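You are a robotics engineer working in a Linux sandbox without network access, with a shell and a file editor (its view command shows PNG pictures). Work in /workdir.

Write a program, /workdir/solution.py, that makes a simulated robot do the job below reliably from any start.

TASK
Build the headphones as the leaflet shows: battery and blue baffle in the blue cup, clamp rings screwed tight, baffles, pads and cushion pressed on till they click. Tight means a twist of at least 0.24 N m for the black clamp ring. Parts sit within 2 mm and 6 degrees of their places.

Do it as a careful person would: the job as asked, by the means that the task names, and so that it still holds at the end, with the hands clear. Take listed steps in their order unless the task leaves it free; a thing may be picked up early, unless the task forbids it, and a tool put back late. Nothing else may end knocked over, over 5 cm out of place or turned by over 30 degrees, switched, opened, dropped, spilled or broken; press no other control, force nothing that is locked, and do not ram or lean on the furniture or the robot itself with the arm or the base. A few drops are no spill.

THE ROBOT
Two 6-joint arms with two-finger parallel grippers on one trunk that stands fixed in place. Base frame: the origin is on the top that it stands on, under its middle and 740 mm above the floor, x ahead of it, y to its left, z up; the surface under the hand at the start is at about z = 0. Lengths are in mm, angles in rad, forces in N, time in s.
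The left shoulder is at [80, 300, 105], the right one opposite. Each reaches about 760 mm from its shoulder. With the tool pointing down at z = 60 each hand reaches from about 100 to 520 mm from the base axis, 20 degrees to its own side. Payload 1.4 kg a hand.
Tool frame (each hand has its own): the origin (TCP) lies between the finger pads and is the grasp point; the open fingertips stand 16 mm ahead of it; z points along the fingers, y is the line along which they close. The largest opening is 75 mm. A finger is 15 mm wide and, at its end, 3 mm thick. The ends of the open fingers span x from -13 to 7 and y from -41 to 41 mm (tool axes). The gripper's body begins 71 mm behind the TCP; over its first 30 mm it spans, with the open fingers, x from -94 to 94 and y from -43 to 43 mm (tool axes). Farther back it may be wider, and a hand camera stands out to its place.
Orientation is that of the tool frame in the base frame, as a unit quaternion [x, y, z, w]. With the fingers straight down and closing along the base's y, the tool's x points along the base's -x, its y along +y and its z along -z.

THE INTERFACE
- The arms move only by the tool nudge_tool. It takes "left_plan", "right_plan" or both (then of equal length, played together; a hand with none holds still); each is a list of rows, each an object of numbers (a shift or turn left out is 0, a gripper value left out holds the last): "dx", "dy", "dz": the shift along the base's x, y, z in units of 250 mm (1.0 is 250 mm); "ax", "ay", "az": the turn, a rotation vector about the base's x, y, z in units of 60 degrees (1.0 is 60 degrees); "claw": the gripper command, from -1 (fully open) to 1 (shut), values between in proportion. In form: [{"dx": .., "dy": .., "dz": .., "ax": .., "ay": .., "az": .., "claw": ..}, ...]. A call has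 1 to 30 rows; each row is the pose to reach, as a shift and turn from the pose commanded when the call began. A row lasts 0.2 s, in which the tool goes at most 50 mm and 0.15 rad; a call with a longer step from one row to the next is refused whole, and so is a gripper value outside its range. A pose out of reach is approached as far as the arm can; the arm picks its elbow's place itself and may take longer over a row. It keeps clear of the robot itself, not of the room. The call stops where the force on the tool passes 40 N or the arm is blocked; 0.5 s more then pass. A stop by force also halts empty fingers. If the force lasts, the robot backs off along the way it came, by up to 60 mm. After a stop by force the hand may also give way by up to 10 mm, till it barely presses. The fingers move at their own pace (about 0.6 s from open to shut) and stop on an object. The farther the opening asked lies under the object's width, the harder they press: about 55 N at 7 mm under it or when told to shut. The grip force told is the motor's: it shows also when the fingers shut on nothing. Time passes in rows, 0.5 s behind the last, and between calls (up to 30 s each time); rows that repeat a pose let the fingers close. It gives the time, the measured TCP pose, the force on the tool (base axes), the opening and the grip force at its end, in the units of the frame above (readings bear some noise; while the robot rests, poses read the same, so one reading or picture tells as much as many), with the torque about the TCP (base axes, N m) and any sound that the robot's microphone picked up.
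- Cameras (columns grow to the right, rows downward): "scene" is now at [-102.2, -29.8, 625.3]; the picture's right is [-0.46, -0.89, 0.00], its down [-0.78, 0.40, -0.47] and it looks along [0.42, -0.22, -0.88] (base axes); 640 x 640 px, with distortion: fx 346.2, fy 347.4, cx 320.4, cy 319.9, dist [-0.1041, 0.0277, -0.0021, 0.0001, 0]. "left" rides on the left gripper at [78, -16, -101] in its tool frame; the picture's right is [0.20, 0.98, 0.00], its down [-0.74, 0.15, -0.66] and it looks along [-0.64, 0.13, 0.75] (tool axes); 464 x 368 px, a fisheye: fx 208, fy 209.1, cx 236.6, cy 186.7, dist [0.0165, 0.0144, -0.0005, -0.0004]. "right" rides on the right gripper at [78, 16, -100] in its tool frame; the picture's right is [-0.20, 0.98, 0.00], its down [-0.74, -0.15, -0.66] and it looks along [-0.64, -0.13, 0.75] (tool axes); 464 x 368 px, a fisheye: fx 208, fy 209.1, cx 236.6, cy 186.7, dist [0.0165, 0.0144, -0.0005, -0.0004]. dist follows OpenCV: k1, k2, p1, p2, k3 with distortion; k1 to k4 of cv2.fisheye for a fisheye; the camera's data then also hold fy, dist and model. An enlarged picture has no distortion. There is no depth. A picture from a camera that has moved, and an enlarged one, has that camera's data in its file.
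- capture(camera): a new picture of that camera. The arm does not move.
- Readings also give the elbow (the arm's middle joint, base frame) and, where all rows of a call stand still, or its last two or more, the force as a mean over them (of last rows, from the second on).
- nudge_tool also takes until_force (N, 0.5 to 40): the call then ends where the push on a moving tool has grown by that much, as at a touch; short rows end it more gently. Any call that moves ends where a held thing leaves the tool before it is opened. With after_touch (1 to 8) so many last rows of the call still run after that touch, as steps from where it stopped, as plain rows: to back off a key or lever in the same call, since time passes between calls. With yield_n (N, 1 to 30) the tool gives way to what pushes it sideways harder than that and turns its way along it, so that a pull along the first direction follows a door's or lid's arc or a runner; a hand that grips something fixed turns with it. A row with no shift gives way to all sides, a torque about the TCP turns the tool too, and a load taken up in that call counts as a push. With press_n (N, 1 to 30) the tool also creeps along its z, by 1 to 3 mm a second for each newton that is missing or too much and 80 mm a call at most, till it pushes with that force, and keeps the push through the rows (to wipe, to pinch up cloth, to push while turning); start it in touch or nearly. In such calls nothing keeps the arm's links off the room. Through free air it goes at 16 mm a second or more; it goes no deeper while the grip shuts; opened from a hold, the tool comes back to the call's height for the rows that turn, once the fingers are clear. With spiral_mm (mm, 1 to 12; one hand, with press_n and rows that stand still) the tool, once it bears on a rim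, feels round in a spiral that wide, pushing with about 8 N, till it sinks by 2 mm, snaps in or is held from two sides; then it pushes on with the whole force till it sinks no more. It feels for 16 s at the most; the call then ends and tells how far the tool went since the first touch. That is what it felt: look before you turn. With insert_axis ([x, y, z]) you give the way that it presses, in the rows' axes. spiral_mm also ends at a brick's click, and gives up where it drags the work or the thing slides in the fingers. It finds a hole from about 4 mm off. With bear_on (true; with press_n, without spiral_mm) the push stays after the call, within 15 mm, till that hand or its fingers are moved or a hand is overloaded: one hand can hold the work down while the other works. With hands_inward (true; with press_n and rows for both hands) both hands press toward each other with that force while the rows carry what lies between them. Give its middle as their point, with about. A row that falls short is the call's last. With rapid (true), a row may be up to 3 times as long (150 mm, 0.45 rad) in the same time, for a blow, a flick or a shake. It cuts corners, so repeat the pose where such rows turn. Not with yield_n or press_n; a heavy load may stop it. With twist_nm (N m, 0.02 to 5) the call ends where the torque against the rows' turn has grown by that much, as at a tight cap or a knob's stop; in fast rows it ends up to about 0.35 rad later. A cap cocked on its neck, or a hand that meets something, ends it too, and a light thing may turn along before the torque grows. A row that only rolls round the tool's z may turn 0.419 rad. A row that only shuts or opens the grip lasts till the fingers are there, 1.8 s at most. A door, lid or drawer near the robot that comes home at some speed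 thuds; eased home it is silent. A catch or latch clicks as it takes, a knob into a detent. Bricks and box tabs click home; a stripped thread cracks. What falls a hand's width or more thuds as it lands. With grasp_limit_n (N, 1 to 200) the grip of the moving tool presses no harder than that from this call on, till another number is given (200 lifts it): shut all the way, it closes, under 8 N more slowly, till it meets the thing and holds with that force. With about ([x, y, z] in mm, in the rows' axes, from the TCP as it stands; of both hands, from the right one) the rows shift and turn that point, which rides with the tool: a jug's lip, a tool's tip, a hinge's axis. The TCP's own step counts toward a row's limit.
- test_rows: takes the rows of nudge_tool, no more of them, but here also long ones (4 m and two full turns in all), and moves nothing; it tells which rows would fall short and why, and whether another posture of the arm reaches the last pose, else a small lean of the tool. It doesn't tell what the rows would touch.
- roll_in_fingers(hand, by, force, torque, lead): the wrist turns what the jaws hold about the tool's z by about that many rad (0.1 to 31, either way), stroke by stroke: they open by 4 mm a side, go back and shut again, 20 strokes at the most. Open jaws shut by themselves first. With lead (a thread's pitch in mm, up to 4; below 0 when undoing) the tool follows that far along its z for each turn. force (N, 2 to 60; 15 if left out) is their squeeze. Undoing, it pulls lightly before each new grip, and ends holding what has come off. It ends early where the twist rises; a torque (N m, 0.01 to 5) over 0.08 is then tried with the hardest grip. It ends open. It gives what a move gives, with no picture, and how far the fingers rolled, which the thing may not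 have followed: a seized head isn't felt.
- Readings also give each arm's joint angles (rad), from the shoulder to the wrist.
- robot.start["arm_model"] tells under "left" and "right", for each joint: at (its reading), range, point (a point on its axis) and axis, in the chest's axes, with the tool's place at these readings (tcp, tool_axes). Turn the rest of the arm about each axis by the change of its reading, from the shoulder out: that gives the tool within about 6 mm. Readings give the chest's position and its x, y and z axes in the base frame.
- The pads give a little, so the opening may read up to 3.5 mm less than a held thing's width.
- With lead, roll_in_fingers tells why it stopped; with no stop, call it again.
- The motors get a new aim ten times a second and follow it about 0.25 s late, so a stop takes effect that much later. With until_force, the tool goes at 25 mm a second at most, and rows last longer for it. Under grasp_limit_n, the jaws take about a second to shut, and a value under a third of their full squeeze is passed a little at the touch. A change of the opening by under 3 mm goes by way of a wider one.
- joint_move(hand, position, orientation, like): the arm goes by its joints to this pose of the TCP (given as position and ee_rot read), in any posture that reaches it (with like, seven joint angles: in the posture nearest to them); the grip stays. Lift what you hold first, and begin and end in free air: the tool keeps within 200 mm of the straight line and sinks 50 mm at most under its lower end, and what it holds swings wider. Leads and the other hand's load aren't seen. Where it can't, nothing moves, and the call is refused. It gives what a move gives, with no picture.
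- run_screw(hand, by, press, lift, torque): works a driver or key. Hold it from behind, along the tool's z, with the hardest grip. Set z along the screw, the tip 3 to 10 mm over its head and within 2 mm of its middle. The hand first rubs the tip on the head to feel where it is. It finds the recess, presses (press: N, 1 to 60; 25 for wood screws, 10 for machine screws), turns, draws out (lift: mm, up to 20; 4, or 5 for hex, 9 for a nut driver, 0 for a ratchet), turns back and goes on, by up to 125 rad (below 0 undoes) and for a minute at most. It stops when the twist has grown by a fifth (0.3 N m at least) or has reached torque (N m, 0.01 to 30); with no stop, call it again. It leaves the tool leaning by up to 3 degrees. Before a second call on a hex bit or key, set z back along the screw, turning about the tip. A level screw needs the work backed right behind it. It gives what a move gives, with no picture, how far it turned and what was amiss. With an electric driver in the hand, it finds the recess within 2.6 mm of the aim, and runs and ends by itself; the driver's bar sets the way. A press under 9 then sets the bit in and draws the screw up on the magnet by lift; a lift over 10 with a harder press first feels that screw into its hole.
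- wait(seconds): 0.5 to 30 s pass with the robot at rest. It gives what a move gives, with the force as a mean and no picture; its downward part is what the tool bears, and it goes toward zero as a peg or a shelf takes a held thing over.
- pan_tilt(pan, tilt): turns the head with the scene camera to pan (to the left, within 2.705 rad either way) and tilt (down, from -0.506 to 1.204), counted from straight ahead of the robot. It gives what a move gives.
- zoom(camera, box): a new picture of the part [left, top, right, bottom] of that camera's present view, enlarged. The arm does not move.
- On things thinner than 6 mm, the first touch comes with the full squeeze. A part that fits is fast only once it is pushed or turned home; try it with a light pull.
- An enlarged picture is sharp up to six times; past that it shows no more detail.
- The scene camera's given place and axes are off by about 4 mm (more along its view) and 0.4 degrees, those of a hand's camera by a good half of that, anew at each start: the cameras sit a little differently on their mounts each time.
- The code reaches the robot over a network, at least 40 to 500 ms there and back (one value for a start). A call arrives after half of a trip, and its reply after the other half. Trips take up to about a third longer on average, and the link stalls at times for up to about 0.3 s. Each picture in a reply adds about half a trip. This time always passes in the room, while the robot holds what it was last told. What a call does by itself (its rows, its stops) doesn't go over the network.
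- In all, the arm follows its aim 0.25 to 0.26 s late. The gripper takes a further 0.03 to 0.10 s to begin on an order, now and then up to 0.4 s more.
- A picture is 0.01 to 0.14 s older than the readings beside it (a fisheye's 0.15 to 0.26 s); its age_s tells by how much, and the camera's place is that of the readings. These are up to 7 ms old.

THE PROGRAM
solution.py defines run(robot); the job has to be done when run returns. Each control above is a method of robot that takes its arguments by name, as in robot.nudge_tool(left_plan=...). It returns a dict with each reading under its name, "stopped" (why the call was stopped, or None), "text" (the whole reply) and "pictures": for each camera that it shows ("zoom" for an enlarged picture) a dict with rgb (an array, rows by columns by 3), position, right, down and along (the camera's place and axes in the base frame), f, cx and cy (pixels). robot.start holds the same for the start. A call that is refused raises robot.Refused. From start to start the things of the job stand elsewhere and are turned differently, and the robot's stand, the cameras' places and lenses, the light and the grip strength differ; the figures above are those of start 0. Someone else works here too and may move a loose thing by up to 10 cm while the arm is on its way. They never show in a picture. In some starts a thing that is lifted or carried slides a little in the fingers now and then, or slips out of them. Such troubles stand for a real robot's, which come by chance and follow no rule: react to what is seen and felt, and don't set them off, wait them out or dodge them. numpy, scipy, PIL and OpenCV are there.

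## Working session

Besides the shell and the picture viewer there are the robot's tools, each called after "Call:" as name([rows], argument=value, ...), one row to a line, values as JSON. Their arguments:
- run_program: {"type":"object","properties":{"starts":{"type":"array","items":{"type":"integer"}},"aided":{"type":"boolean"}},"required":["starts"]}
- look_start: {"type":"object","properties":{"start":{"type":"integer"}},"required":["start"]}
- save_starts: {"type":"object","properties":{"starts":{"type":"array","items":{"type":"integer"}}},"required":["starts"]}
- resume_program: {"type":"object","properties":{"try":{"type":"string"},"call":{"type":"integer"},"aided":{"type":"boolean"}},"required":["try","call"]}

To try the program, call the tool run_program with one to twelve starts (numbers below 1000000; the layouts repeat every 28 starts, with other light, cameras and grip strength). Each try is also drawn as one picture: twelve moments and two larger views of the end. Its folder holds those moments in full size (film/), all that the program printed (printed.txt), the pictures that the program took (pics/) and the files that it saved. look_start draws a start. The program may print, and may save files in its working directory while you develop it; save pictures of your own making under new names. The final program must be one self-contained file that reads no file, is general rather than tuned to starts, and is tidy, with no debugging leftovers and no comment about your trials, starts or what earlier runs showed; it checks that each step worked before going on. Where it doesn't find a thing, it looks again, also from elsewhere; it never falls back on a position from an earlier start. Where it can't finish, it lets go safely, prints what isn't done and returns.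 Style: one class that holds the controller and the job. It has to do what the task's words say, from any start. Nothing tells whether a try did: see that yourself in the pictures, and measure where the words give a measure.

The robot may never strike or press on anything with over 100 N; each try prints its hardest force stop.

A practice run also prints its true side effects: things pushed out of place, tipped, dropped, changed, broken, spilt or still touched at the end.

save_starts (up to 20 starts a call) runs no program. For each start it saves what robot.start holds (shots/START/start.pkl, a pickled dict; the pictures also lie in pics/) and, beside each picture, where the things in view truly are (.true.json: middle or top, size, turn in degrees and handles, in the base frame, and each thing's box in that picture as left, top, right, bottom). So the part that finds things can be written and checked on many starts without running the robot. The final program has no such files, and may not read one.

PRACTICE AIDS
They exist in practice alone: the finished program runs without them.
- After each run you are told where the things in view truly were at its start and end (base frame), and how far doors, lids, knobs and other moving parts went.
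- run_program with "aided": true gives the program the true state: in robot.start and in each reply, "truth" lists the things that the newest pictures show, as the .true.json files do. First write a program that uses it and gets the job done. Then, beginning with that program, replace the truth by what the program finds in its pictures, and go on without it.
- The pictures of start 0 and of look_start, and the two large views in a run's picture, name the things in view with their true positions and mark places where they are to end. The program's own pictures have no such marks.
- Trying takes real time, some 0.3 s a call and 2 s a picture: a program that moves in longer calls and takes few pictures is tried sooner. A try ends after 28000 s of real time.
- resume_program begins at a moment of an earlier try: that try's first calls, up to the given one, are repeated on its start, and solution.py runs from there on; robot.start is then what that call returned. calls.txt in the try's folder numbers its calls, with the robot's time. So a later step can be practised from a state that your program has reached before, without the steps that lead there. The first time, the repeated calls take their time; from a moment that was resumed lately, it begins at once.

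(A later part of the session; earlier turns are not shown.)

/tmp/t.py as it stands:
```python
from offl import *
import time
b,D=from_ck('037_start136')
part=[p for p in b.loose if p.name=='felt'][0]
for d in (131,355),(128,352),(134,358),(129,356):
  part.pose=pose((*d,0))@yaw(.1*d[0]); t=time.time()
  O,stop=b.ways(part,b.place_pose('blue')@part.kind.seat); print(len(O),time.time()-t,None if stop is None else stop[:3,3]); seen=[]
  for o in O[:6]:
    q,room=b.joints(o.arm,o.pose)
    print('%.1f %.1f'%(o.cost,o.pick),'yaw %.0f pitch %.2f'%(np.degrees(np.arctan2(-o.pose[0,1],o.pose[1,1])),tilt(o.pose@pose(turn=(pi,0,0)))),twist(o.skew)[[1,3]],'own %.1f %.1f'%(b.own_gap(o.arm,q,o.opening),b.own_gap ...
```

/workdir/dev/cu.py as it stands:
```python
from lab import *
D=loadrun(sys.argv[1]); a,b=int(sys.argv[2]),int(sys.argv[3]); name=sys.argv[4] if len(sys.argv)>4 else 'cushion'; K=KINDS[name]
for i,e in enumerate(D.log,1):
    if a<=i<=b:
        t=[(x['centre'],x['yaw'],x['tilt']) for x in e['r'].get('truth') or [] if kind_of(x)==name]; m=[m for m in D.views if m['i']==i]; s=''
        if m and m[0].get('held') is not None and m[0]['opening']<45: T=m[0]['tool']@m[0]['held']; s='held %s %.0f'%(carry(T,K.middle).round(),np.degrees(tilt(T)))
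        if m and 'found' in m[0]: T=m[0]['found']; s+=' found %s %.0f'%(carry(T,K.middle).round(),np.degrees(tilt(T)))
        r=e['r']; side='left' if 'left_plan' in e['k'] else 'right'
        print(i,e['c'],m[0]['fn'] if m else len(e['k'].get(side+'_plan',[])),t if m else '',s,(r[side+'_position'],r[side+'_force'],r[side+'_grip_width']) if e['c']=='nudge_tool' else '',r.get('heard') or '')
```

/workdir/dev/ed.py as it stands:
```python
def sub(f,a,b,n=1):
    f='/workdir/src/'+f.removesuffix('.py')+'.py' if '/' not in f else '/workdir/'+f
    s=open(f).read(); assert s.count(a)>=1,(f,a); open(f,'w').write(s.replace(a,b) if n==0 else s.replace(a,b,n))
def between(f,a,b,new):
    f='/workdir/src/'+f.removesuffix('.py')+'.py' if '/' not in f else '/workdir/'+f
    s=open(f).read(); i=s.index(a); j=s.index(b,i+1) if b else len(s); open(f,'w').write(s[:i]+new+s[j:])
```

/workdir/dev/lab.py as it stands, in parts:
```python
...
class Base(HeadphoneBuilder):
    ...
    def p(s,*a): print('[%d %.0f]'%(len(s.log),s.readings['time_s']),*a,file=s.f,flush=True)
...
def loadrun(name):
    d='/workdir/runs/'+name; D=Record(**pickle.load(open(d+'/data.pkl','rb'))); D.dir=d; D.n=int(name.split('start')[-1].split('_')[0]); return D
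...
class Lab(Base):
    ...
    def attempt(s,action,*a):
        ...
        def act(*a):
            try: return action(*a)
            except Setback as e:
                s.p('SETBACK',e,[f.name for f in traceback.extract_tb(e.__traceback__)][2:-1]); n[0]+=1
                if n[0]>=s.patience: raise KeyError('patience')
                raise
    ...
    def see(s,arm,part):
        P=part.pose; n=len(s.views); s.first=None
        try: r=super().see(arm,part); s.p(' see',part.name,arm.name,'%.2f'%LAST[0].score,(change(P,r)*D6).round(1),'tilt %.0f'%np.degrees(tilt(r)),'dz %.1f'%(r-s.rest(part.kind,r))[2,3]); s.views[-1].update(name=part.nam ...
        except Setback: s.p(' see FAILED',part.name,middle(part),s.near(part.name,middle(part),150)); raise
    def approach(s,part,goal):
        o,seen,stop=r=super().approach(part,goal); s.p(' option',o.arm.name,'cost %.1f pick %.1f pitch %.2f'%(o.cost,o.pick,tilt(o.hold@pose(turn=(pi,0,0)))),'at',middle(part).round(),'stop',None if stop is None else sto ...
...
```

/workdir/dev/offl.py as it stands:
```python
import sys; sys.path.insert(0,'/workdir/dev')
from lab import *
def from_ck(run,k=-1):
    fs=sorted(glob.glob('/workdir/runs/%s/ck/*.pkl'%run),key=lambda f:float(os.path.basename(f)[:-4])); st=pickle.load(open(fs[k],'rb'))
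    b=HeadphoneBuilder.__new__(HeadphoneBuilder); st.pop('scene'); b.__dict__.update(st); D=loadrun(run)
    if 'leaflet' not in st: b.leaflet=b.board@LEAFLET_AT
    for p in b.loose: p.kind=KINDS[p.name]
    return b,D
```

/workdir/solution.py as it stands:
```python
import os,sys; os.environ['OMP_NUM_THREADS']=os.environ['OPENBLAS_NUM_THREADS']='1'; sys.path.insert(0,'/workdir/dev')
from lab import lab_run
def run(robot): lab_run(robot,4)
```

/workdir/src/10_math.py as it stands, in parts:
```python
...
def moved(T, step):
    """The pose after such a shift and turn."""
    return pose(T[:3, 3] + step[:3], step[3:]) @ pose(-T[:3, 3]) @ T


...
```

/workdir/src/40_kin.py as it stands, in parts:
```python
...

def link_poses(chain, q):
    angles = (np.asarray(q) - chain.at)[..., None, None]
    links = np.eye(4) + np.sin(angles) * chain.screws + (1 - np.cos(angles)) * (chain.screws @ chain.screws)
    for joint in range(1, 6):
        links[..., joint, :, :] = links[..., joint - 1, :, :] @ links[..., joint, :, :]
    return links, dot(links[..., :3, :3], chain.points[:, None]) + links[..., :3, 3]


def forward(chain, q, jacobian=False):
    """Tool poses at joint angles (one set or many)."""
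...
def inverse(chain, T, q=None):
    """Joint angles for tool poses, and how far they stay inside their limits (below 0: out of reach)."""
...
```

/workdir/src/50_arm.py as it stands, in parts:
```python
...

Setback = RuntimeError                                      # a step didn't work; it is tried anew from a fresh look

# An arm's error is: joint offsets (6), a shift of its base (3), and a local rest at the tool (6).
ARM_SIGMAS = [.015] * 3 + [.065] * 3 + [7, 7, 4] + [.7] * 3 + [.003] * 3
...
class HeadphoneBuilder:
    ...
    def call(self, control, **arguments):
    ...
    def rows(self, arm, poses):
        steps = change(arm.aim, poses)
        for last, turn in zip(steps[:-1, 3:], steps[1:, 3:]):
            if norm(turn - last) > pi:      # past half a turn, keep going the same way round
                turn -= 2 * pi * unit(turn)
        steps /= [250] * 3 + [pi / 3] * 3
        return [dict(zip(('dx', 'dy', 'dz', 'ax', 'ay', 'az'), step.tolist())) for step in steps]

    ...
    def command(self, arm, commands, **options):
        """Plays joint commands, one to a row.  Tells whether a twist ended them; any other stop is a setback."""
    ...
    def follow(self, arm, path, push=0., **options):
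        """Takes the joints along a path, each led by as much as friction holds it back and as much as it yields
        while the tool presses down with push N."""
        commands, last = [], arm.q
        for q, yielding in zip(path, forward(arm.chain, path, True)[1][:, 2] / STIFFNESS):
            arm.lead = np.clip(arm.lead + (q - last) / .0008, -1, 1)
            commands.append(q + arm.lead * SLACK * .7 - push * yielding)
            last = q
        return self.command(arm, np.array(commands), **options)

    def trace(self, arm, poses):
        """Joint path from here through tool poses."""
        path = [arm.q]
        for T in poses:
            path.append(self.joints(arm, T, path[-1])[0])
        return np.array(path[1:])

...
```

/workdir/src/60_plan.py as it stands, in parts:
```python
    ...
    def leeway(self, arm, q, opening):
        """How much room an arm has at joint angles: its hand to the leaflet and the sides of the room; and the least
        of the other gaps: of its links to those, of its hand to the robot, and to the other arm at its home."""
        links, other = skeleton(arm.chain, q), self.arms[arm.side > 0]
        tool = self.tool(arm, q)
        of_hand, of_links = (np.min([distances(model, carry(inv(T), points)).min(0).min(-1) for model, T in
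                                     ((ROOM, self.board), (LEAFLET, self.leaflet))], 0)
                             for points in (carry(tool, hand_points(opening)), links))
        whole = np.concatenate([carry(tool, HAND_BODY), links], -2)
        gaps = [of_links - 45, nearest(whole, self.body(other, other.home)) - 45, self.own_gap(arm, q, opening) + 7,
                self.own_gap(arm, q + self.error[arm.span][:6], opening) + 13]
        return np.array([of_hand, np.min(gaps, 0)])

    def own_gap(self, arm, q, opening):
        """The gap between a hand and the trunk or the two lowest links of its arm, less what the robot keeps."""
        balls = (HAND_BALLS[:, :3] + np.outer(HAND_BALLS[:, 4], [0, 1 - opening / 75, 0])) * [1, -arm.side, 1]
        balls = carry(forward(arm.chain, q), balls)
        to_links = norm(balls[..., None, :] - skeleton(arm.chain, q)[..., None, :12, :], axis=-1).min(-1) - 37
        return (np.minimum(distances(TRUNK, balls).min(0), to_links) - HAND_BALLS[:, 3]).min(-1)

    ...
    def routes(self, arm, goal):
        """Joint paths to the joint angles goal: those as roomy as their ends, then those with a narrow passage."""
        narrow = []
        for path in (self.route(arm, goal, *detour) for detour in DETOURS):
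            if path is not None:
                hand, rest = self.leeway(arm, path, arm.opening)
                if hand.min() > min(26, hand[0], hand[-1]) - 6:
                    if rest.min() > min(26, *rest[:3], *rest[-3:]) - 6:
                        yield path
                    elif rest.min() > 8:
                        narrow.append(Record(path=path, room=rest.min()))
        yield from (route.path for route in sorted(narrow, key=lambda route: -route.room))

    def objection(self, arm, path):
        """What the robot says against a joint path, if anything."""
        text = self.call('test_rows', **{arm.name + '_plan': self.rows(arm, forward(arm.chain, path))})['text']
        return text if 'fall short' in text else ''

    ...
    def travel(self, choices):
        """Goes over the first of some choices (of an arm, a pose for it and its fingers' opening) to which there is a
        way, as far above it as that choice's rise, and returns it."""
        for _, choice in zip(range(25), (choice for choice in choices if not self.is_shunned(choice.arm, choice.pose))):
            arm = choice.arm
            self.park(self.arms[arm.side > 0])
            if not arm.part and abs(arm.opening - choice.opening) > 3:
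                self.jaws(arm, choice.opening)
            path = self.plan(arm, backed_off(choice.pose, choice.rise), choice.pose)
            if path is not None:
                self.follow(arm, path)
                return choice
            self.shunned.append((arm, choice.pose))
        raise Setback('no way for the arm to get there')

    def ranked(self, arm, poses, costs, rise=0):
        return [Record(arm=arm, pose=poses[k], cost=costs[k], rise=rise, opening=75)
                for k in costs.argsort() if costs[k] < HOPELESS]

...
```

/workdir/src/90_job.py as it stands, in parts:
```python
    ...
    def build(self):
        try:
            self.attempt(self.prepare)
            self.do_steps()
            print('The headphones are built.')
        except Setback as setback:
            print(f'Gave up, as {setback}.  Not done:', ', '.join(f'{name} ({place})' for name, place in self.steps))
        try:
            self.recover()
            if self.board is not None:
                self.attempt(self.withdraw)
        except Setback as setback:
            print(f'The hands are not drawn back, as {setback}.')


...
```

```bash
cd /workdir; sed -i 's/opening) + 13\]/opening) + 15]/' src/60_plan.py; sed -i 's/o\.tip\[/o.skew[/g' dev/fake.py; PYTHONPATH=$PYTHONPATH:dev python3 /tmp/t.py
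```

```text
2 7.7383811473846436 [231.23 265.45  12.  ]
13.1 11.5 yaw -29 pitch 0.50 [10.5  0. ] own 14.1 -4.8 room 0.43 (array([2.85]), array([5.78]))
18.1 15.8 yaw -14 pitch 0.60 [10.5  0. ] own 8.0 -6.7 room 0.38 (array([2.82]), array([2.78]))
0 8.371014833450317 None
5 7.850747108459473 [231.23 265.45  12.  ]
11.1 9.5 yaw -27 pitch 0.50 [10.5  0. ] own 16.7 -2.4 room 0.43 (array([2.33]), array([6.39]))
11.6 10.6 yaw -20 pitch 0.40 [10.5  0. ] own 12.4 -5.0 room 0.45 (array([3.]), array([14.6]))
11.8 11.2 yaw -20 pitch 0.30 [10.5  0. ] own 11.7 -6.2 room 0.47 (array([3.]), array([20.]))
12.7 11.7 yaw -27 pitch 0.40 [10.5  0. ] own 12.7 -1.3 room 0.45 (array([3.]), array([12.73]))
12.8 11.2 yaw -20 pitch 0.50 [10.5  0. ] own 12.9 -5.0 room 0.42 (array([2.85]), array([8.35]))
1 7.981630325317383 [231.23 265.45  12.  ]
13.9 12.3 yaw -26 pitch 0.50 [10.5  0. ] own 12.4 -6.6 room 0.43 (array([2.85]), array([7.38]))
```

Call:
resume_program(try="037_start136", call=175, aided=true)

```text
start 136: the program ran to its end; ended at 416 s after 25 calls; force stops 0; side effects: none; picture: runs/041_start136/film.png
truly, at the start (base frame, mm): pouch battery middle [228.0, 215.0, 17.0], turned -86.0 degrees; radio module middle [308.0, -106.0, 17.0], turned -53.0 degrees; gold driver middle [278.0, 419.0, 20.0], turned -66.0 degrees; steel grille middle [308.0, 353.0, 19.0], turned -90.0 degrees; felt disc middle [6.0, -148.0, 4.0], turned 17.0 degrees; gold driver middle [540.0, -197.0, 8.0], turned 30.0 degrees; steel grille middle [308.0, -223.0, 19.0], turned -90.0 degrees; blue baffle middle [130.0, 177.0, 6.0], turned 164.0 degrees; black clamp ring middle [454.0, 398.0, 20.0], turned -41.0 degrees; brown ear pad middle [434.0, 255.0, 27.0], turned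 -90.0 degrees; red baffle middle [176.0, 52.0, 14.0], turned 178.0 degrees; black clamp ring middle [140.0, -121.0, 8.0], turned 69.0 degrees; brown ear pad middle [367.0, -346.0, 25.0], turned 143.0 degrees; headband cushion middle [226.0, -322.0, 28.0], turned -66.0 degrees; headphone frame middle [358.0, 65.0, 28.0], turned -90.0 degrees; grey work board middle [350.0, 65.0, 16.0], turned -90.0 degrees
truly, at the end (base frame, mm): felt disc middle [141.0, 348.0, 4.0], turned -94.0 degrees; gold driver middle [278.0, 419.0, 20.0], turned -66.0 degrees; steel grille middle [308.0, 353.0, 19.0], turned -90.0 degrees; gold driver middle [540.0, -197.0, 8.0], turned 30.0 degrees; steel grille middle [308.0, -223.0, 19.0], turned -90.0 degrees; black clamp ring middle [454.0, 398.0, 20.0], turned -41.0 degrees; brown ear pad middle [434.0, 255.0, 27.0], turned -90.0 degrees; brown ear pad middle [367.0, -346.0, 25.0], turned 143.0 degrees; headband cushion middle [226.0, -322.0, 28.0], turned -66.0 degrees; grey work board middle [350.0, 65.0, 16.0], turned -90.0 degrees
```

```bash
cd /workdir; grep -v '^ \|^$' runs/041*/log.txt | cut -c1-220| head -40; python3 dev/cu.py 041_start136 0 62 felt | cut -c1-200 | grep -v "test_rows\|joint_move" | head -50
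```

```text
[0 336] resumed /workdir/runs/037_start136/ck/336.4.pkl [('felt', 'blue')]
[1 338] STEP assemble felt blue cpu 1
[6 357]  see felt left 1.00 [-7.2 11.1  2.8  1.7 -0.3 -0. ] tilt 0 dz 3.4
[8 367]   ! nudge_tool None {'left hand out of reach, approached as far as the arm can': "row 3 (row 3: the arm would meet the robot's body; short by 4.0 mm and 0.035 rad)"}
[8 367] SETBACK the left arm stopped short: out of reach ['approach', 'approach', 'travel', 'follow', 'follow']
[9 368]   ! nudge_tool None {'left hand out of reach, approached as far as the arm can': "row 1 (row 1: the arm would meet the robot's body; short by 7.0 mm and 0.0 rad)"}
[12 378]   ! nudge_tool None {'left hand out of reach, approached as far as the arm can': "row 2 (row 2: the arm would meet the robot's body; short by 6.0 mm and 0.052 rad)"}
[12 378] SETBACK the left arm stopped short: out of reach ['approach', 'approach', 'travel', 'follow', 'follow']
[13 379]   ! nudge_tool None {'left hand out of reach, approached as far as the arm can': "row 1 (row 1: the arm would meet the robot's body; short by 8.0 mm and 0.0 rad)"}
[16 389]   ! nudge_tool None {'left hand out of reach, approached as far as the arm can': "row 2 (row 2: the arm would meet the robot's body; short by 4.0 mm and 0.035 rad)"}
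[16 389] SETBACK the left arm stopped short: out of reach ['approach', 'approach', 'travel', 'follow', 'follow']
[20 402]   ! nudge_tool None {'left hand out of reach, approached as far as the arm can': "row 3 (row 3: the arm would meet the robot's body; short by 16.0 mm and 0.017 rad)"}
[20 402] SETBACK the left arm stopped short: out of reach ['approach', 'approach', 'travel', 'follow', 'follow']
[24 413]   ! nudge_tool None {'left hand out of reach, approached as far as the arm can': "row 3 (row 3: the arm would meet the robot's body; short by 12.0 mm and 0.0 rad)"}
[24 413] SETBACK the left arm stopped short: out of reach ['approach', 'approach', 'travel', 'follow', 'follow']
[24 413] e 103, in follow
RuntimeError: the left arm stopped short: out of reach
During handling of the above exception, another exception occurred:
Traceback (most recent call last):
KeyError: 'patience'
[24 413] END cpu 48 [('felt', 'blue')]
1 wait 0    
3 nudge_tool 28   ([280.4, -365.4, 125.7], [3.2, -0.5, 0.8], 74.7) 
5 nudge_tool 22   ([159.1, 347.1, 55.9], [2.1, -0.2, 1.3], 74.8) 
6 zoom see [([141.0, 348.0, 4.0], -94.0, 0), ([287.0, -1.0, 28.0], -44.0, 0)]  found [131. 356.   7.] 0  
8 nudge_tool 4   ([152.2, 355.5, 56.0], [-0.7, -1.5, 0.4], 74.8) 
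9 nudge_tool 5   ([151.9, 355.4, 56.3], [-0.8, -1.2, -0.8], 74.8) 
12 nudge_tool 3   ([152.0, 355.2, 56.2], [0.5, 0.1, -0.2], 74.8) 
13 nudge_tool 5   ([152.0, 355.2, 56.2], [-0.3, -0.7, 0.7], 74.8) 
16 nudge_tool 3   ([151.1, 355.7, 55.8], [-2.4, -2.3, -0.5], 74.8) 
17 nudge_tool 5   ([150.1, 356.4, 93.7], [-0.2, 0.1, -2.9], 74.8) 
20 nudge_tool 4   ([149.9, 357.7, 70.5], [-0.4, -1.3, 1.9], 74.8) 
21 nudge_tool 5   ([148.9, 357.5, 106.9], [-1.0, -1.3, -3.0], 74.8) 
24 nudge_tool 4   ([149.5, 358.2, 66.2], [3.4, -1.3, 0.8], 74.8) 
```

```bash
cd /workdir; cat > /tmp/t.py <<E
from offl import *
b,_=from_ck('037_start136'); D=loadrun('041_start136'); arm=b.arms[0]
for c in 5,7,8,9,11,12,15,16,19,20:
    l=D.log[c-1]; A=l['aim'][0]; rows=l['k'].get('left_plan'); print(c,l['c'],l['q'][0],'own here %.1f'%b.own_gap(arm,l['q'][0],75),l['r']['text'][:200] if l['c']=='test_rows' else '')
    q=D.log[c-2]['q'][0]; out=[]
    for r in rows[-6:]:
        T=moved(A,np.array([r['dx']*250,r['dy']*250,r['dz']*250,*(np.array([r['ax'],r['ay'],r['az']])*pi/3)])); q=inverse(arm.chain,T,q)[0]; q=inverse(arm.chain,T,q)[0]
        print('     ',T[:3,3],q,'%.1f %.1f'%(b.own_gap(arm,q,75),b.own_gap(arm,q+b.error[:6],75)))
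E
PYTHONPATH=$PYTHONPATH:dev python3 /tmp/t.py
```

```text
5 nudge_tool [ 0.05 -0.2   2.4   1.25  1.74 -0.61] own here 4.1 
      [170.69 357.04  65.87] [-0.1  -0.17  2.31  1.26  1.72 -0.52] 24.5 10.2
      [167.18 353.49  62.68] [-0.05 -0.18  2.34  1.26  1.72 -0.55] 19.5 9.0
      [164.03 350.74  59.86] [-0.01 -0.19  2.36  1.25  1.73 -0.57] 13.1 8.0
      [161.31 348.67  57.45] [ 0.03 -0.19  2.38  1.25  1.74 -0.59] 7.7 7.3
      [159.07 347.15  55.47] [ 0.06 -0.2   2.4   1.24  1.74 -0.61] 3.4 6.8
      [159.07 347.15  55.47] [ 0.06 -0.2   2.4   1.24  1.74 -0.61] 3.4 6.8
7 test_rows [ 0.05 -0.2   2.4   1.25  1.74 -0.61] own here 4.1 every row is in reach
      [159.1 347.1  55.9] [ 0.05 -0.2   2.4   1.25  1.74 -0.61] 4.1 7.3
      [154.69 352.89  55.89] [ 0.   -0.2   2.4   1.25  1.75 -0.59] 2.9 4.8
      [149.98 358.35  55.89] [-0.05 -0.2   2.41  1.25  1.75 -0.57] 1.9 2.3
      [149.98 358.35  55.89] [-0.05 -0.2   2.41  1.25  1.75 -0.57] 1.9 2.3
      [150.46 358.38  16.17] [-0.05 -0.11  2.51  1.05  1.75 -0.57] 10.7 -6.2
8 nudge_tool [-0.02 -0.21  2.41  1.25  1.75 -0.58] own here 1.6 
      [158.2  347.63  55.22] [ 0.05 -0.2   2.41  1.24  1.74 -0.61] 2.4 5.7
      [153.18 353.74  55.22] [-0.   -0.21  2.41  1.24  1.75 -0.58] 1.4 3.3
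      [148.43 359.1   55.2 ] [-0.05 -0.21  2.42  1.24  1.76 -0.56] 0.4 0.8
      [148.43 359.1   55.2 ] [-0.05 -0.21  2.42  1.24  1.76 -0.56] 0.4 0.8
9 nudge_tool [-0.02 -0.21  2.41  1.25  1.75 -0.58] own here 1.5 Traceback (most recent call last):
  File "/tmp/t.py", line 7, in <module>
    T=moved(A,np.array([r['dx']*250,r['dy']*250,r['dz']*250,*(np.array([r['ax'],r['ay'],r['az']])*pi/3)])); q=inverse(arm.chain,T,q)[0]; q=inverse(arm.chain,T,q)[0]
                                                                        ~^^^^^^
KeyError: 'ax'
```

```bash
cd /workdir; cat > /tmp/e.py <<'E'
from ed import *
f='60_plan'
sub(f,'''        """What the robot says against a joint path, if anything."""
        text = self.call('test_rows', **{arm.name + '_plan': self.rows(arm, forward(arm.chain, path))})['text']
''','''        """What the robot says against following a joint path, if anything."""
        poses = forward(arm.chain, led(arm.q, arm.lead, path)[0])
        text = self.call('test_rows', **{arm.name + '_plan': self.rows(arm, poses)})['text']
''')
sub(f,'''            if path is not None:
                self.follow(arm, path)
                return choice
            self.shunned.append((arm, choice.pose))
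''','''            self.shunned.append((arm, choice.pose))
            if path is not None:
                self.follow(arm, path)
                self.shunned.pop()
                return choice
''')
between('50_arm',"        commands, last = [], arm.q","    def trace(",'''        commands, arm.lead = led(arm.q, arm.lead, path)
        return self.command(arm, commands - push * forward(arm.chain, path, True)[1][:, 2] / STIFFNESS, **options)

''')
sub('40_kin',"def link_poses(",'''def led(q, lead, path):
    """The commands that take the joints from q along a path, each led by as much as friction holds it back; and the
    leads at the end, from -1 to 1."""
    commands = []
    for step, goal in zip(np.diff(path, axis=0, prepend=[q]), path):
        lead = np.clip(lead + step / .0008, -1, 1)
        commands.append(goal + lead * SLACK * .7)
    return np.array(commands), lead


def link_poses(''')
sub('50_arm','''        """Takes the joints along a path, each led by as much as friction holds it back and as much as it yields
        while the tool presses down with push N."""''','''        """Takes the joints along a path, allowing for how they yield while the tool presses down with push N."""''')
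E
PYTHONPATH=$PYTHONPATH:dev python3 /tmp/e.py; grep -n "def follow" -A6 src/50_arm.py
```

```text
141:    def follow(self, arm, path, push=0., **options):
142-        """Takes the joints along a path, allowing for how they yield while the tool presses down with push N."""
143-        commands, arm.lead = led(arm.q, arm.lead, path)
144-        return self.command(arm, commands - push * forward(arm.chain, path, True)[1][:, 2] / STIFFNESS, **options)
145-
146-    def trace(self, arm, poses):
147-        """Joint path from here through tool poses."""
```

Call:
resume_program(try="037_start136", call=175, aided=true)

```text
start 136: the program ran to its end; ended at 471 s after 71 calls; force stops 0; side effects: none; picture: runs/042_start136/film.png
truly, at the start (base frame, mm): pouch battery middle [228.0, 215.0, 17.0], turned -86.0 degrees; radio module middle [308.0, -106.0, 17.0], turned -53.0 degrees; gold driver middle [278.0, 419.0, 20.0], turned -66.0 degrees; steel grille middle [308.0, 353.0, 19.0], turned -90.0 degrees; felt disc middle [6.0, -148.0, 4.0], turned 17.0 degrees; gold driver middle [540.0, -197.0, 8.0], turned 30.0 degrees; steel grille middle [308.0, -223.0, 19.0], turned -90.0 degrees; blue baffle middle [130.0, 177.0, 6.0], turned 164.0 degrees; black clamp ring middle [454.0, 398.0, 20.0], turned -41.0 degrees; brown ear pad middle [434.0, 255.0, 27.0], turned -90.0 degrees; red baffle middle [176.0, 52.0, 14.0], turned 178.0 degrees; black clamp ring middle [140.0, -121.0, 8.0], turned 69.0 degrees; brown ear pad middle [367.0, -346.0, 25.0], turned 143.0 degrees; headband cushion middle [226.0, -322.0, 28.0], turned -66.0 degrees; headphone frame middle [358.0, 65.0, 28.0], turned -90.0 degrees; grey work board middle [350.0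, 65.0, 16.0], turned -90.0 degrees
truly, at the end (base frame, mm): pouch battery middle [288.0, 131.0, 20.0], turned -90.0 degrees; radio module middle [288.0, -1.0, 20.0], turned -90.0 degrees; felt disc middle [287.0, 130.0, 28.0], turned -51.0 degrees; gold driver middle [278.0, 419.0, 20.0], turned -66.0 degrees; steel grille middle [308.0, 353.0, 19.0], turned -90.0 degrees; felt disc middle [287.0, -1.0, 28.0], turned -44.0 degrees; gold driver middle [540.0, -197.0, 8.0], turned 30.0 degrees; steel grille middle [308.0, -223.0, 19.0], turned -90.0 degrees; blue baffle middle [130.0, 177.0, 6.0], turned 164.0 degrees; black clamp ring middle [454.0, 398.0, 20.0], turned -41.0 degrees; brown ear pad middle [434.0, 255.0, 27.0], turned -90.0 degrees; red baffle middle [176.0, 52.0, 14.0], turned 178.0 degrees; brown ear pad middle [367.0, -346.0, 25.0], turned 143.0 degrees; headband cushion middle [226.0, -322.0, 28.0], turned -66.0 degrees; headphone frame middle [358.0, 65.0, 28.0], turned -90.0 degrees; grey work board middle [350.0, 65.0, 16.0], turned -90.0 degrees
Gave up, as stop_at.  Not done: blue baffle (blue), red baffle (red), driver (red), driver (blue), grille (blue), grille (red), ring (red), screw (red), ring (blue), screw (blue), pad (blue), pad (red), cushion (band)
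```

```bash
cd /workdir; grep -v '^ \|^$' runs/042*/log.txt | cut -c1-220| head -40; python3 dev/cu.py 042_start136 0 62 felt | cut -c1-200 | grep -v "test_rows\|joint_move" | head -50
```

```text
[0 336] resumed /workdir/runs/037_start136/ck/336.4.pkl [('felt', 'blue')]
[1 338] STEP assemble felt blue cpu 1
[6 357]  see felt left 1.00 [-7.2 11.   2.7  1.7 -0.3 -0. ] tilt 0 dz 3.3
[7 357]   ! test left hand would fall short: row 3, 4 (row 3: the arm would meet the robot's body; short by 6.0 mm and 0.052 rad; another posture of the arm reaches the last pos
[8 357]   ! test left hand would fall short: row 6, 7, 8 (row 6: the arm would meet the robot's body; short by 11.0 mm and 0.017 rad; another posture of the arm reaches the last
[10 370]   ! nudge_tool None {'left hand out of reach, approached as far as the arm can': "row 9 (row 9: the arm would meet the robot's body; short by 4.0 mm and 0.0 rad)"}
[10 370] SETBACK the left arm stopped short: out of reach ['approach', 'approach', 'travel', 'follow', 'follow']
[15 381]  see felt left 1.00 [ 0.2 -0.5  3.  -0.   0.   0. ] tilt 0 dz 3.0
[15 381]  option left cost 13.6 pick 12.0 pitch 0.50 at [131. 356.   4.] stop [231. 265.  12.]
[16 383]   ! nudge_tool None {'left hand out of reach, approached as far as the arm can': "row 1 (row 1: the arm would meet the robot's body; short by 10.0 mm and 0.0 rad)"}
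[16 383] SETBACK the left arm stopped short: out of reach ['grasp', 'glide', 'follow', 'follow']
[17 384]   ! nudge_tool None {'left hand out of reach, approached as far as the arm can': "row 1 (row 1: the arm would meet the robot's body; short by 8.0 mm and 0.0 rad)"}
[21 394]  see felt left 1.00 [-0.1  0.1  3.  -0.  -0.   0. ] tilt 0 dz 3.0
[21 394]  option left cost 13.4 pick 11.8 pitch 0.50 at [131. 356.   4.] stop [231. 265.  12.]
[23 396]  see felt left 1.00 [ 0.3 -0.5  2.5  0.   0.  -0. ] tilt 0 dz 2.5
[29 404]  held 0.89 [-0.1 -1.9 -0.1 -0.6  0.8 -0.3] 42.4
[30 404]   ! test left hand would fall short: row 6, 7 (row 6: the arm would meet the robot's body; short by 10.0 mm and 0.122 rad; another posture of the arm reaches the last po
[44 425]  see felt left 0.88 [ 2.9  0.3  0.8 -0.2  0.1  0. ] tilt 0 dz -0.6
[44 425]  option left cost 0.2 pick 0.0 pitch 0.00 at [234. 265.  16.] stop None
[46 427]  see felt left 0.86 [-0.  -0.2 -0.7  0.3  1.2  0. ] tilt 1 dz -1.2
[52 435]  held 0.97 [-0.3 -1.4 -1.4  2.9  0.3 -0. ] 42.0
[55 439]  fix W blue True 0.91 382 [ 0.1 -0.8  1.6] 0.4 F [ 0.1 -0.6 -0.3]
[56 439]  fix c blue True 0.90 222 [-0.  -0.4  0. ] 0.1 F [ 0.1 -0.5 -0.3]
[56 439]  off 0.86 [ 2.3 -1.1 20.  -0.1 -0.3 -0. ]
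[58 442]  fix c blue True 0.93 238 [ 0.6 -0.2  0.6] 0.1 F [-0.  -0.5 -0.3]
[58 442]  off 0.86 [-1.   0.1 11.3  0.1  0.1 -0. ]
[61 452]  fix c blue True 0.90 219 [ 0.1 -0.5  0.6] 0.1 F [-0.1 -0.2 -0.3]
[61 452]  off 0.84 [-0.2 -0.5 -0.1  0.1 -0.1  0. ]
[66 459]  fix c blue True 0.95 303 [ 0.3 -0.8  0.2] 0.1 F [-0.2  0.  -0.3]
[66 459] EXAMINE felt True 0.90 [-0.4 -0.5  0.  -0.   0.   0. ] [([287.0, 130.0, 28.0], 0)]
[68 463] STEP withdraw cpu 35
[70 468] END cpu 35 [('blue baffle', 'blue')]
1 wait 0    
3 nudge_tool 28   ([280.7, -365.6, 125.9], [3.0, -0.7, 0.8], 74.7) 
5 nudge_tool 22   ([158.4, 346.7, 55.7], [3.1, -0.1, 1.1], 74.8) 
6 zoom see [([141.0, 348.0, 4.0], -94.0, 0), ([287.0, -1.0, 28.0], -44.0, 0)]  found [131. 356.   7.] 0  
10 nudge_tool 10   ([151.9, 359.2, 55.8], [2.6, 0.9, -0.1], 74.8) 
11 nudge_tool 5   ([148.6, 359.4, 93.8], [-0.5, -0.4, -2.0], 74.8) 
14 nudge_tool 5   ([150.5, 355.3, 53.5], [0.5, 0.0, 1.7], 74.8) 
15 zoom see [([141.0, 348.0, 4.0], -94.0, 0), ([287.0, -1.0, 28.0], -44.0, 0)]  found [131. 356.   7.] 0  
16 nudge_tool 4   ([150.6, 355.4, 52.4], [0.1, 1.1, 0.8], 74.8) 
17 nudge_tool 5   ([150.6, 355.4, 52.4], [-0.3, 1.8, 1.0], 74.8) 
20 nudge_tool 3   ([153.6, 354.6, 54.4], [-0.9, 0.0, 0.1], 74.8) 
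21 zoom see [([141.0, 348.0, 4.0], -94.0, 0), ([287.0, -1.0, 28.0], -44.0, 0)]  found [131. 356.   7.] 0  
22 nudge_tool 4   ([152.1, 354.5, 27.5], [-1.1, 0.5, 0.9], 74.8) 
23 zoom see [([141.0, 348.0, 4.0], -94.0, 0), ([287.0, -1.0, 28.0], -44.0, 0)]  found [131. 355.   6.] 0  
24 nudge_tool 4   ([151.7, 353.7, 17.7], [-0.2, 0.8, 2.0], 74.8) 
25 nudge_tool 2   ([153.9, 355.0, 18.9], [0.3, -1.1, -1.8], 74.8) 
26 nudge_tool 2   ([151.8, 353.2, 17.7], [0.8, 1.2, 1.5], 74.8) 
27 nudge_tool 1   ([151.5, 353.3, 17.7], [1.1, 0.4, 0.7], 42.4) 
28 nudge_tool 5   ([152.4, 352.9, 39.5], [1.6, 1.3, -0.8], 42.4) 
29 zoom lift [([146.0, 355.0, 25.0], -95.0, 0), ([287.0, -1.0, 28.0], -44.0, 0)] held [138. 364.  28.] 0 found [137. 362.  28.] 1  
32 nudge_tool 20   ([235.0, 263.4, 41.9], [-3.0, -0.5, 0.6], 42.4) 
33 zoom set_down [([241.0, 262.0, 33.0], -20.0, 2), ([287.0, -1.0, 28.0], -44.0, 0)] held [230. 266.  31.] 0  
34 nudge_tool 8   ([235.4, 262.1, 27.0], [-0.4, 0.1, 1.2], 42.4) 
35 nudge_tool 3   ([236.5, 263.9, 25.6], [2.3, -0.1, 2.4], 42.4) 
36 nudge_tool 3   ([236.5, 263.8, 25.2], [-1.7, -0.7, 4.6], 42.4) 
37 nudge_tool 2   ([236.2, 262.6, 25.8], [0.1, 0.0, 0.2], 42.4) 
38 nudge_tool 1   ([236.2, 262.6, 25.8], [-0.5, -0.5, 0.6], 49.6) 
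39 nudge_tool 8   ([236.5, 263.5, 62.6], [0.0, 0.1, -1.7], 49.6) 
40 nudge_tool 1   ([236.1, 263.4, 63.0], [0.8, -1.2, -1.8], 74.8) 
41 nudge_tool 1   ([236.1, 263.4, 63.0], [0.2, 0.2, -1.2], 54.0) 
43 nudge_tool 9   ([237.0, 259.2, 69.7], [0.3, 1.6, -1.1], 54.0) 
44 zoom see [([242.0, 260.0, 16.0], -20.0, 0), ([287.0, -1.0, 28.0], -44.0, 0)]  found [234. 265.  15.] 0  
45 nudge_tool 4   ([240.8, 259.6, 41.7], [0.0, -0.4, 1.7], 54.0) 
46 zoom see [([242.0, 260.0, 16.0], -20.0, 0), ([287.0, -1.0, 28.0], -44.0, 0)]  found [234. 265.  15.] 1  
47 nudge_tool 5   ([240.5, 260.0, 30.3], [-0.1, -0.8, 1.1], 54.0) 
48 nudge_tool 2   ([241.2, 260.2, 29.5], [-2.4, 0.0, 0.3], 54.0) 
49 nudge_tool 2   ([243.4, 259.2, 31.8], [0.8, 0.9, -1.2], 54.0) 
50 nudge_tool 1   ([243.8, 259.3, 32.1], [-0.7, 0.7, 0.2], 42.0) 
51 nudge_tool 5   ([244.3, 259.3, 54.5], [-1.3, 1.4, -2.1], 42.0) 
52 zoom lift [([244.0, 260.0, 40.0], -20.0, 3), ([287.0, -1.0, 28.0], -44.0, 0)] held [235. 265.  38.] 1 found [236. 264.  39.] 2  
54 nudge_tool 11   ([295.0, 121.1, 64.6], [-0.7, 1.5, 0.7], 42.0) 
55 capture watch [([290.0, 130.0, 48.0], -50.0, 1), ([287.0, -1.0, 28.0], -44.0, 0)] held [284. 131.  47.] 0  
56 zoom watch [([290.0, 130.0, 48.0], -50.0, 1), ([287.0, -1.0, 28.0], -44.0, 0)] held [284. 131.  48.] 0  
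57 nudge_tool 5   ([291.4, 122.0, 55.7], [-0.6, 0.6, 0.8], 42.0) 
58 zoom watch [([287.0, 131.0, 39.0], -50.0, 1), ([287.0, -1.0, 28.0], -44.0, 0)] held [280. 132.  39.] 0  
59 nudge_tool 30   ([291.7, 121.3, 45.3], [0.5, 0.5, -1.0], 42.0) 
60 nudge_tool 12   ([292.3, 121.7, 44.3], [2.1, -1.5, 3.7], 42.0) 
61 zoom watch [([287.0, 130.0, 28.0], -51.0, 1), ([287.0, -1.0, 28.0], -44.0, 0)] held [281. 131.  27.] 0  
62 nudge_tool 2   ([292.3, 122.1, 44.5], [1.5, -0.2, 1.1], 42.0) 
```

```bash
cd /workdir; cat > /tmp/e.py <<'E'
from ed import *
sub('50_arm',"""Setback = RuntimeError                                      # a step didn't work; it is tried anew from a fresh look
""","""Setback = RuntimeError                                      # a step didn't work; it is tried anew from a fresh look
TROUBLES = Setback, ValueError, IndexError                  # the latter where a picture shows too little to reckon with
""")
sub('90_job',"""            except Setback:
                if not tries_left:""","""            except TROUBLES:
                if not tries_left:""")
sub('90_job',"except Setback as setback:","except TROUBLES as setback:",0)
sub('dev/lab.py',"""            except Setback as e:
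                s.p('SETBACK',e,""","""            except TROUBLES as e:
                if not isinstance(e,Setback): s.p('BUG',traceback.format_exc()[-900:])
                s.p('SETBACK',e,""")
E
PYTHONPATH=$PYTHONPATH:dev python3 /tmp/e.py; time dev/fk 3 24 3 5 21; dev/mk; wc solution.py
```

```text
3 OK [ 358. -135.] 15s rows 2134 asks 56 | ring red r c18 p0.8 t20 STOP
5 OK [308. 215.] 43s rows 2284 asks 56 | 
21 OK [ 358. -135.] 35s rows 2171 asks 60 | 
24 OK [358.  65.] 26s rows 2012 asks 56 | 
  1885  12721 104715 solution.py
real	1m2.643s
user	1m57.067s
sys	0m3.007s
```

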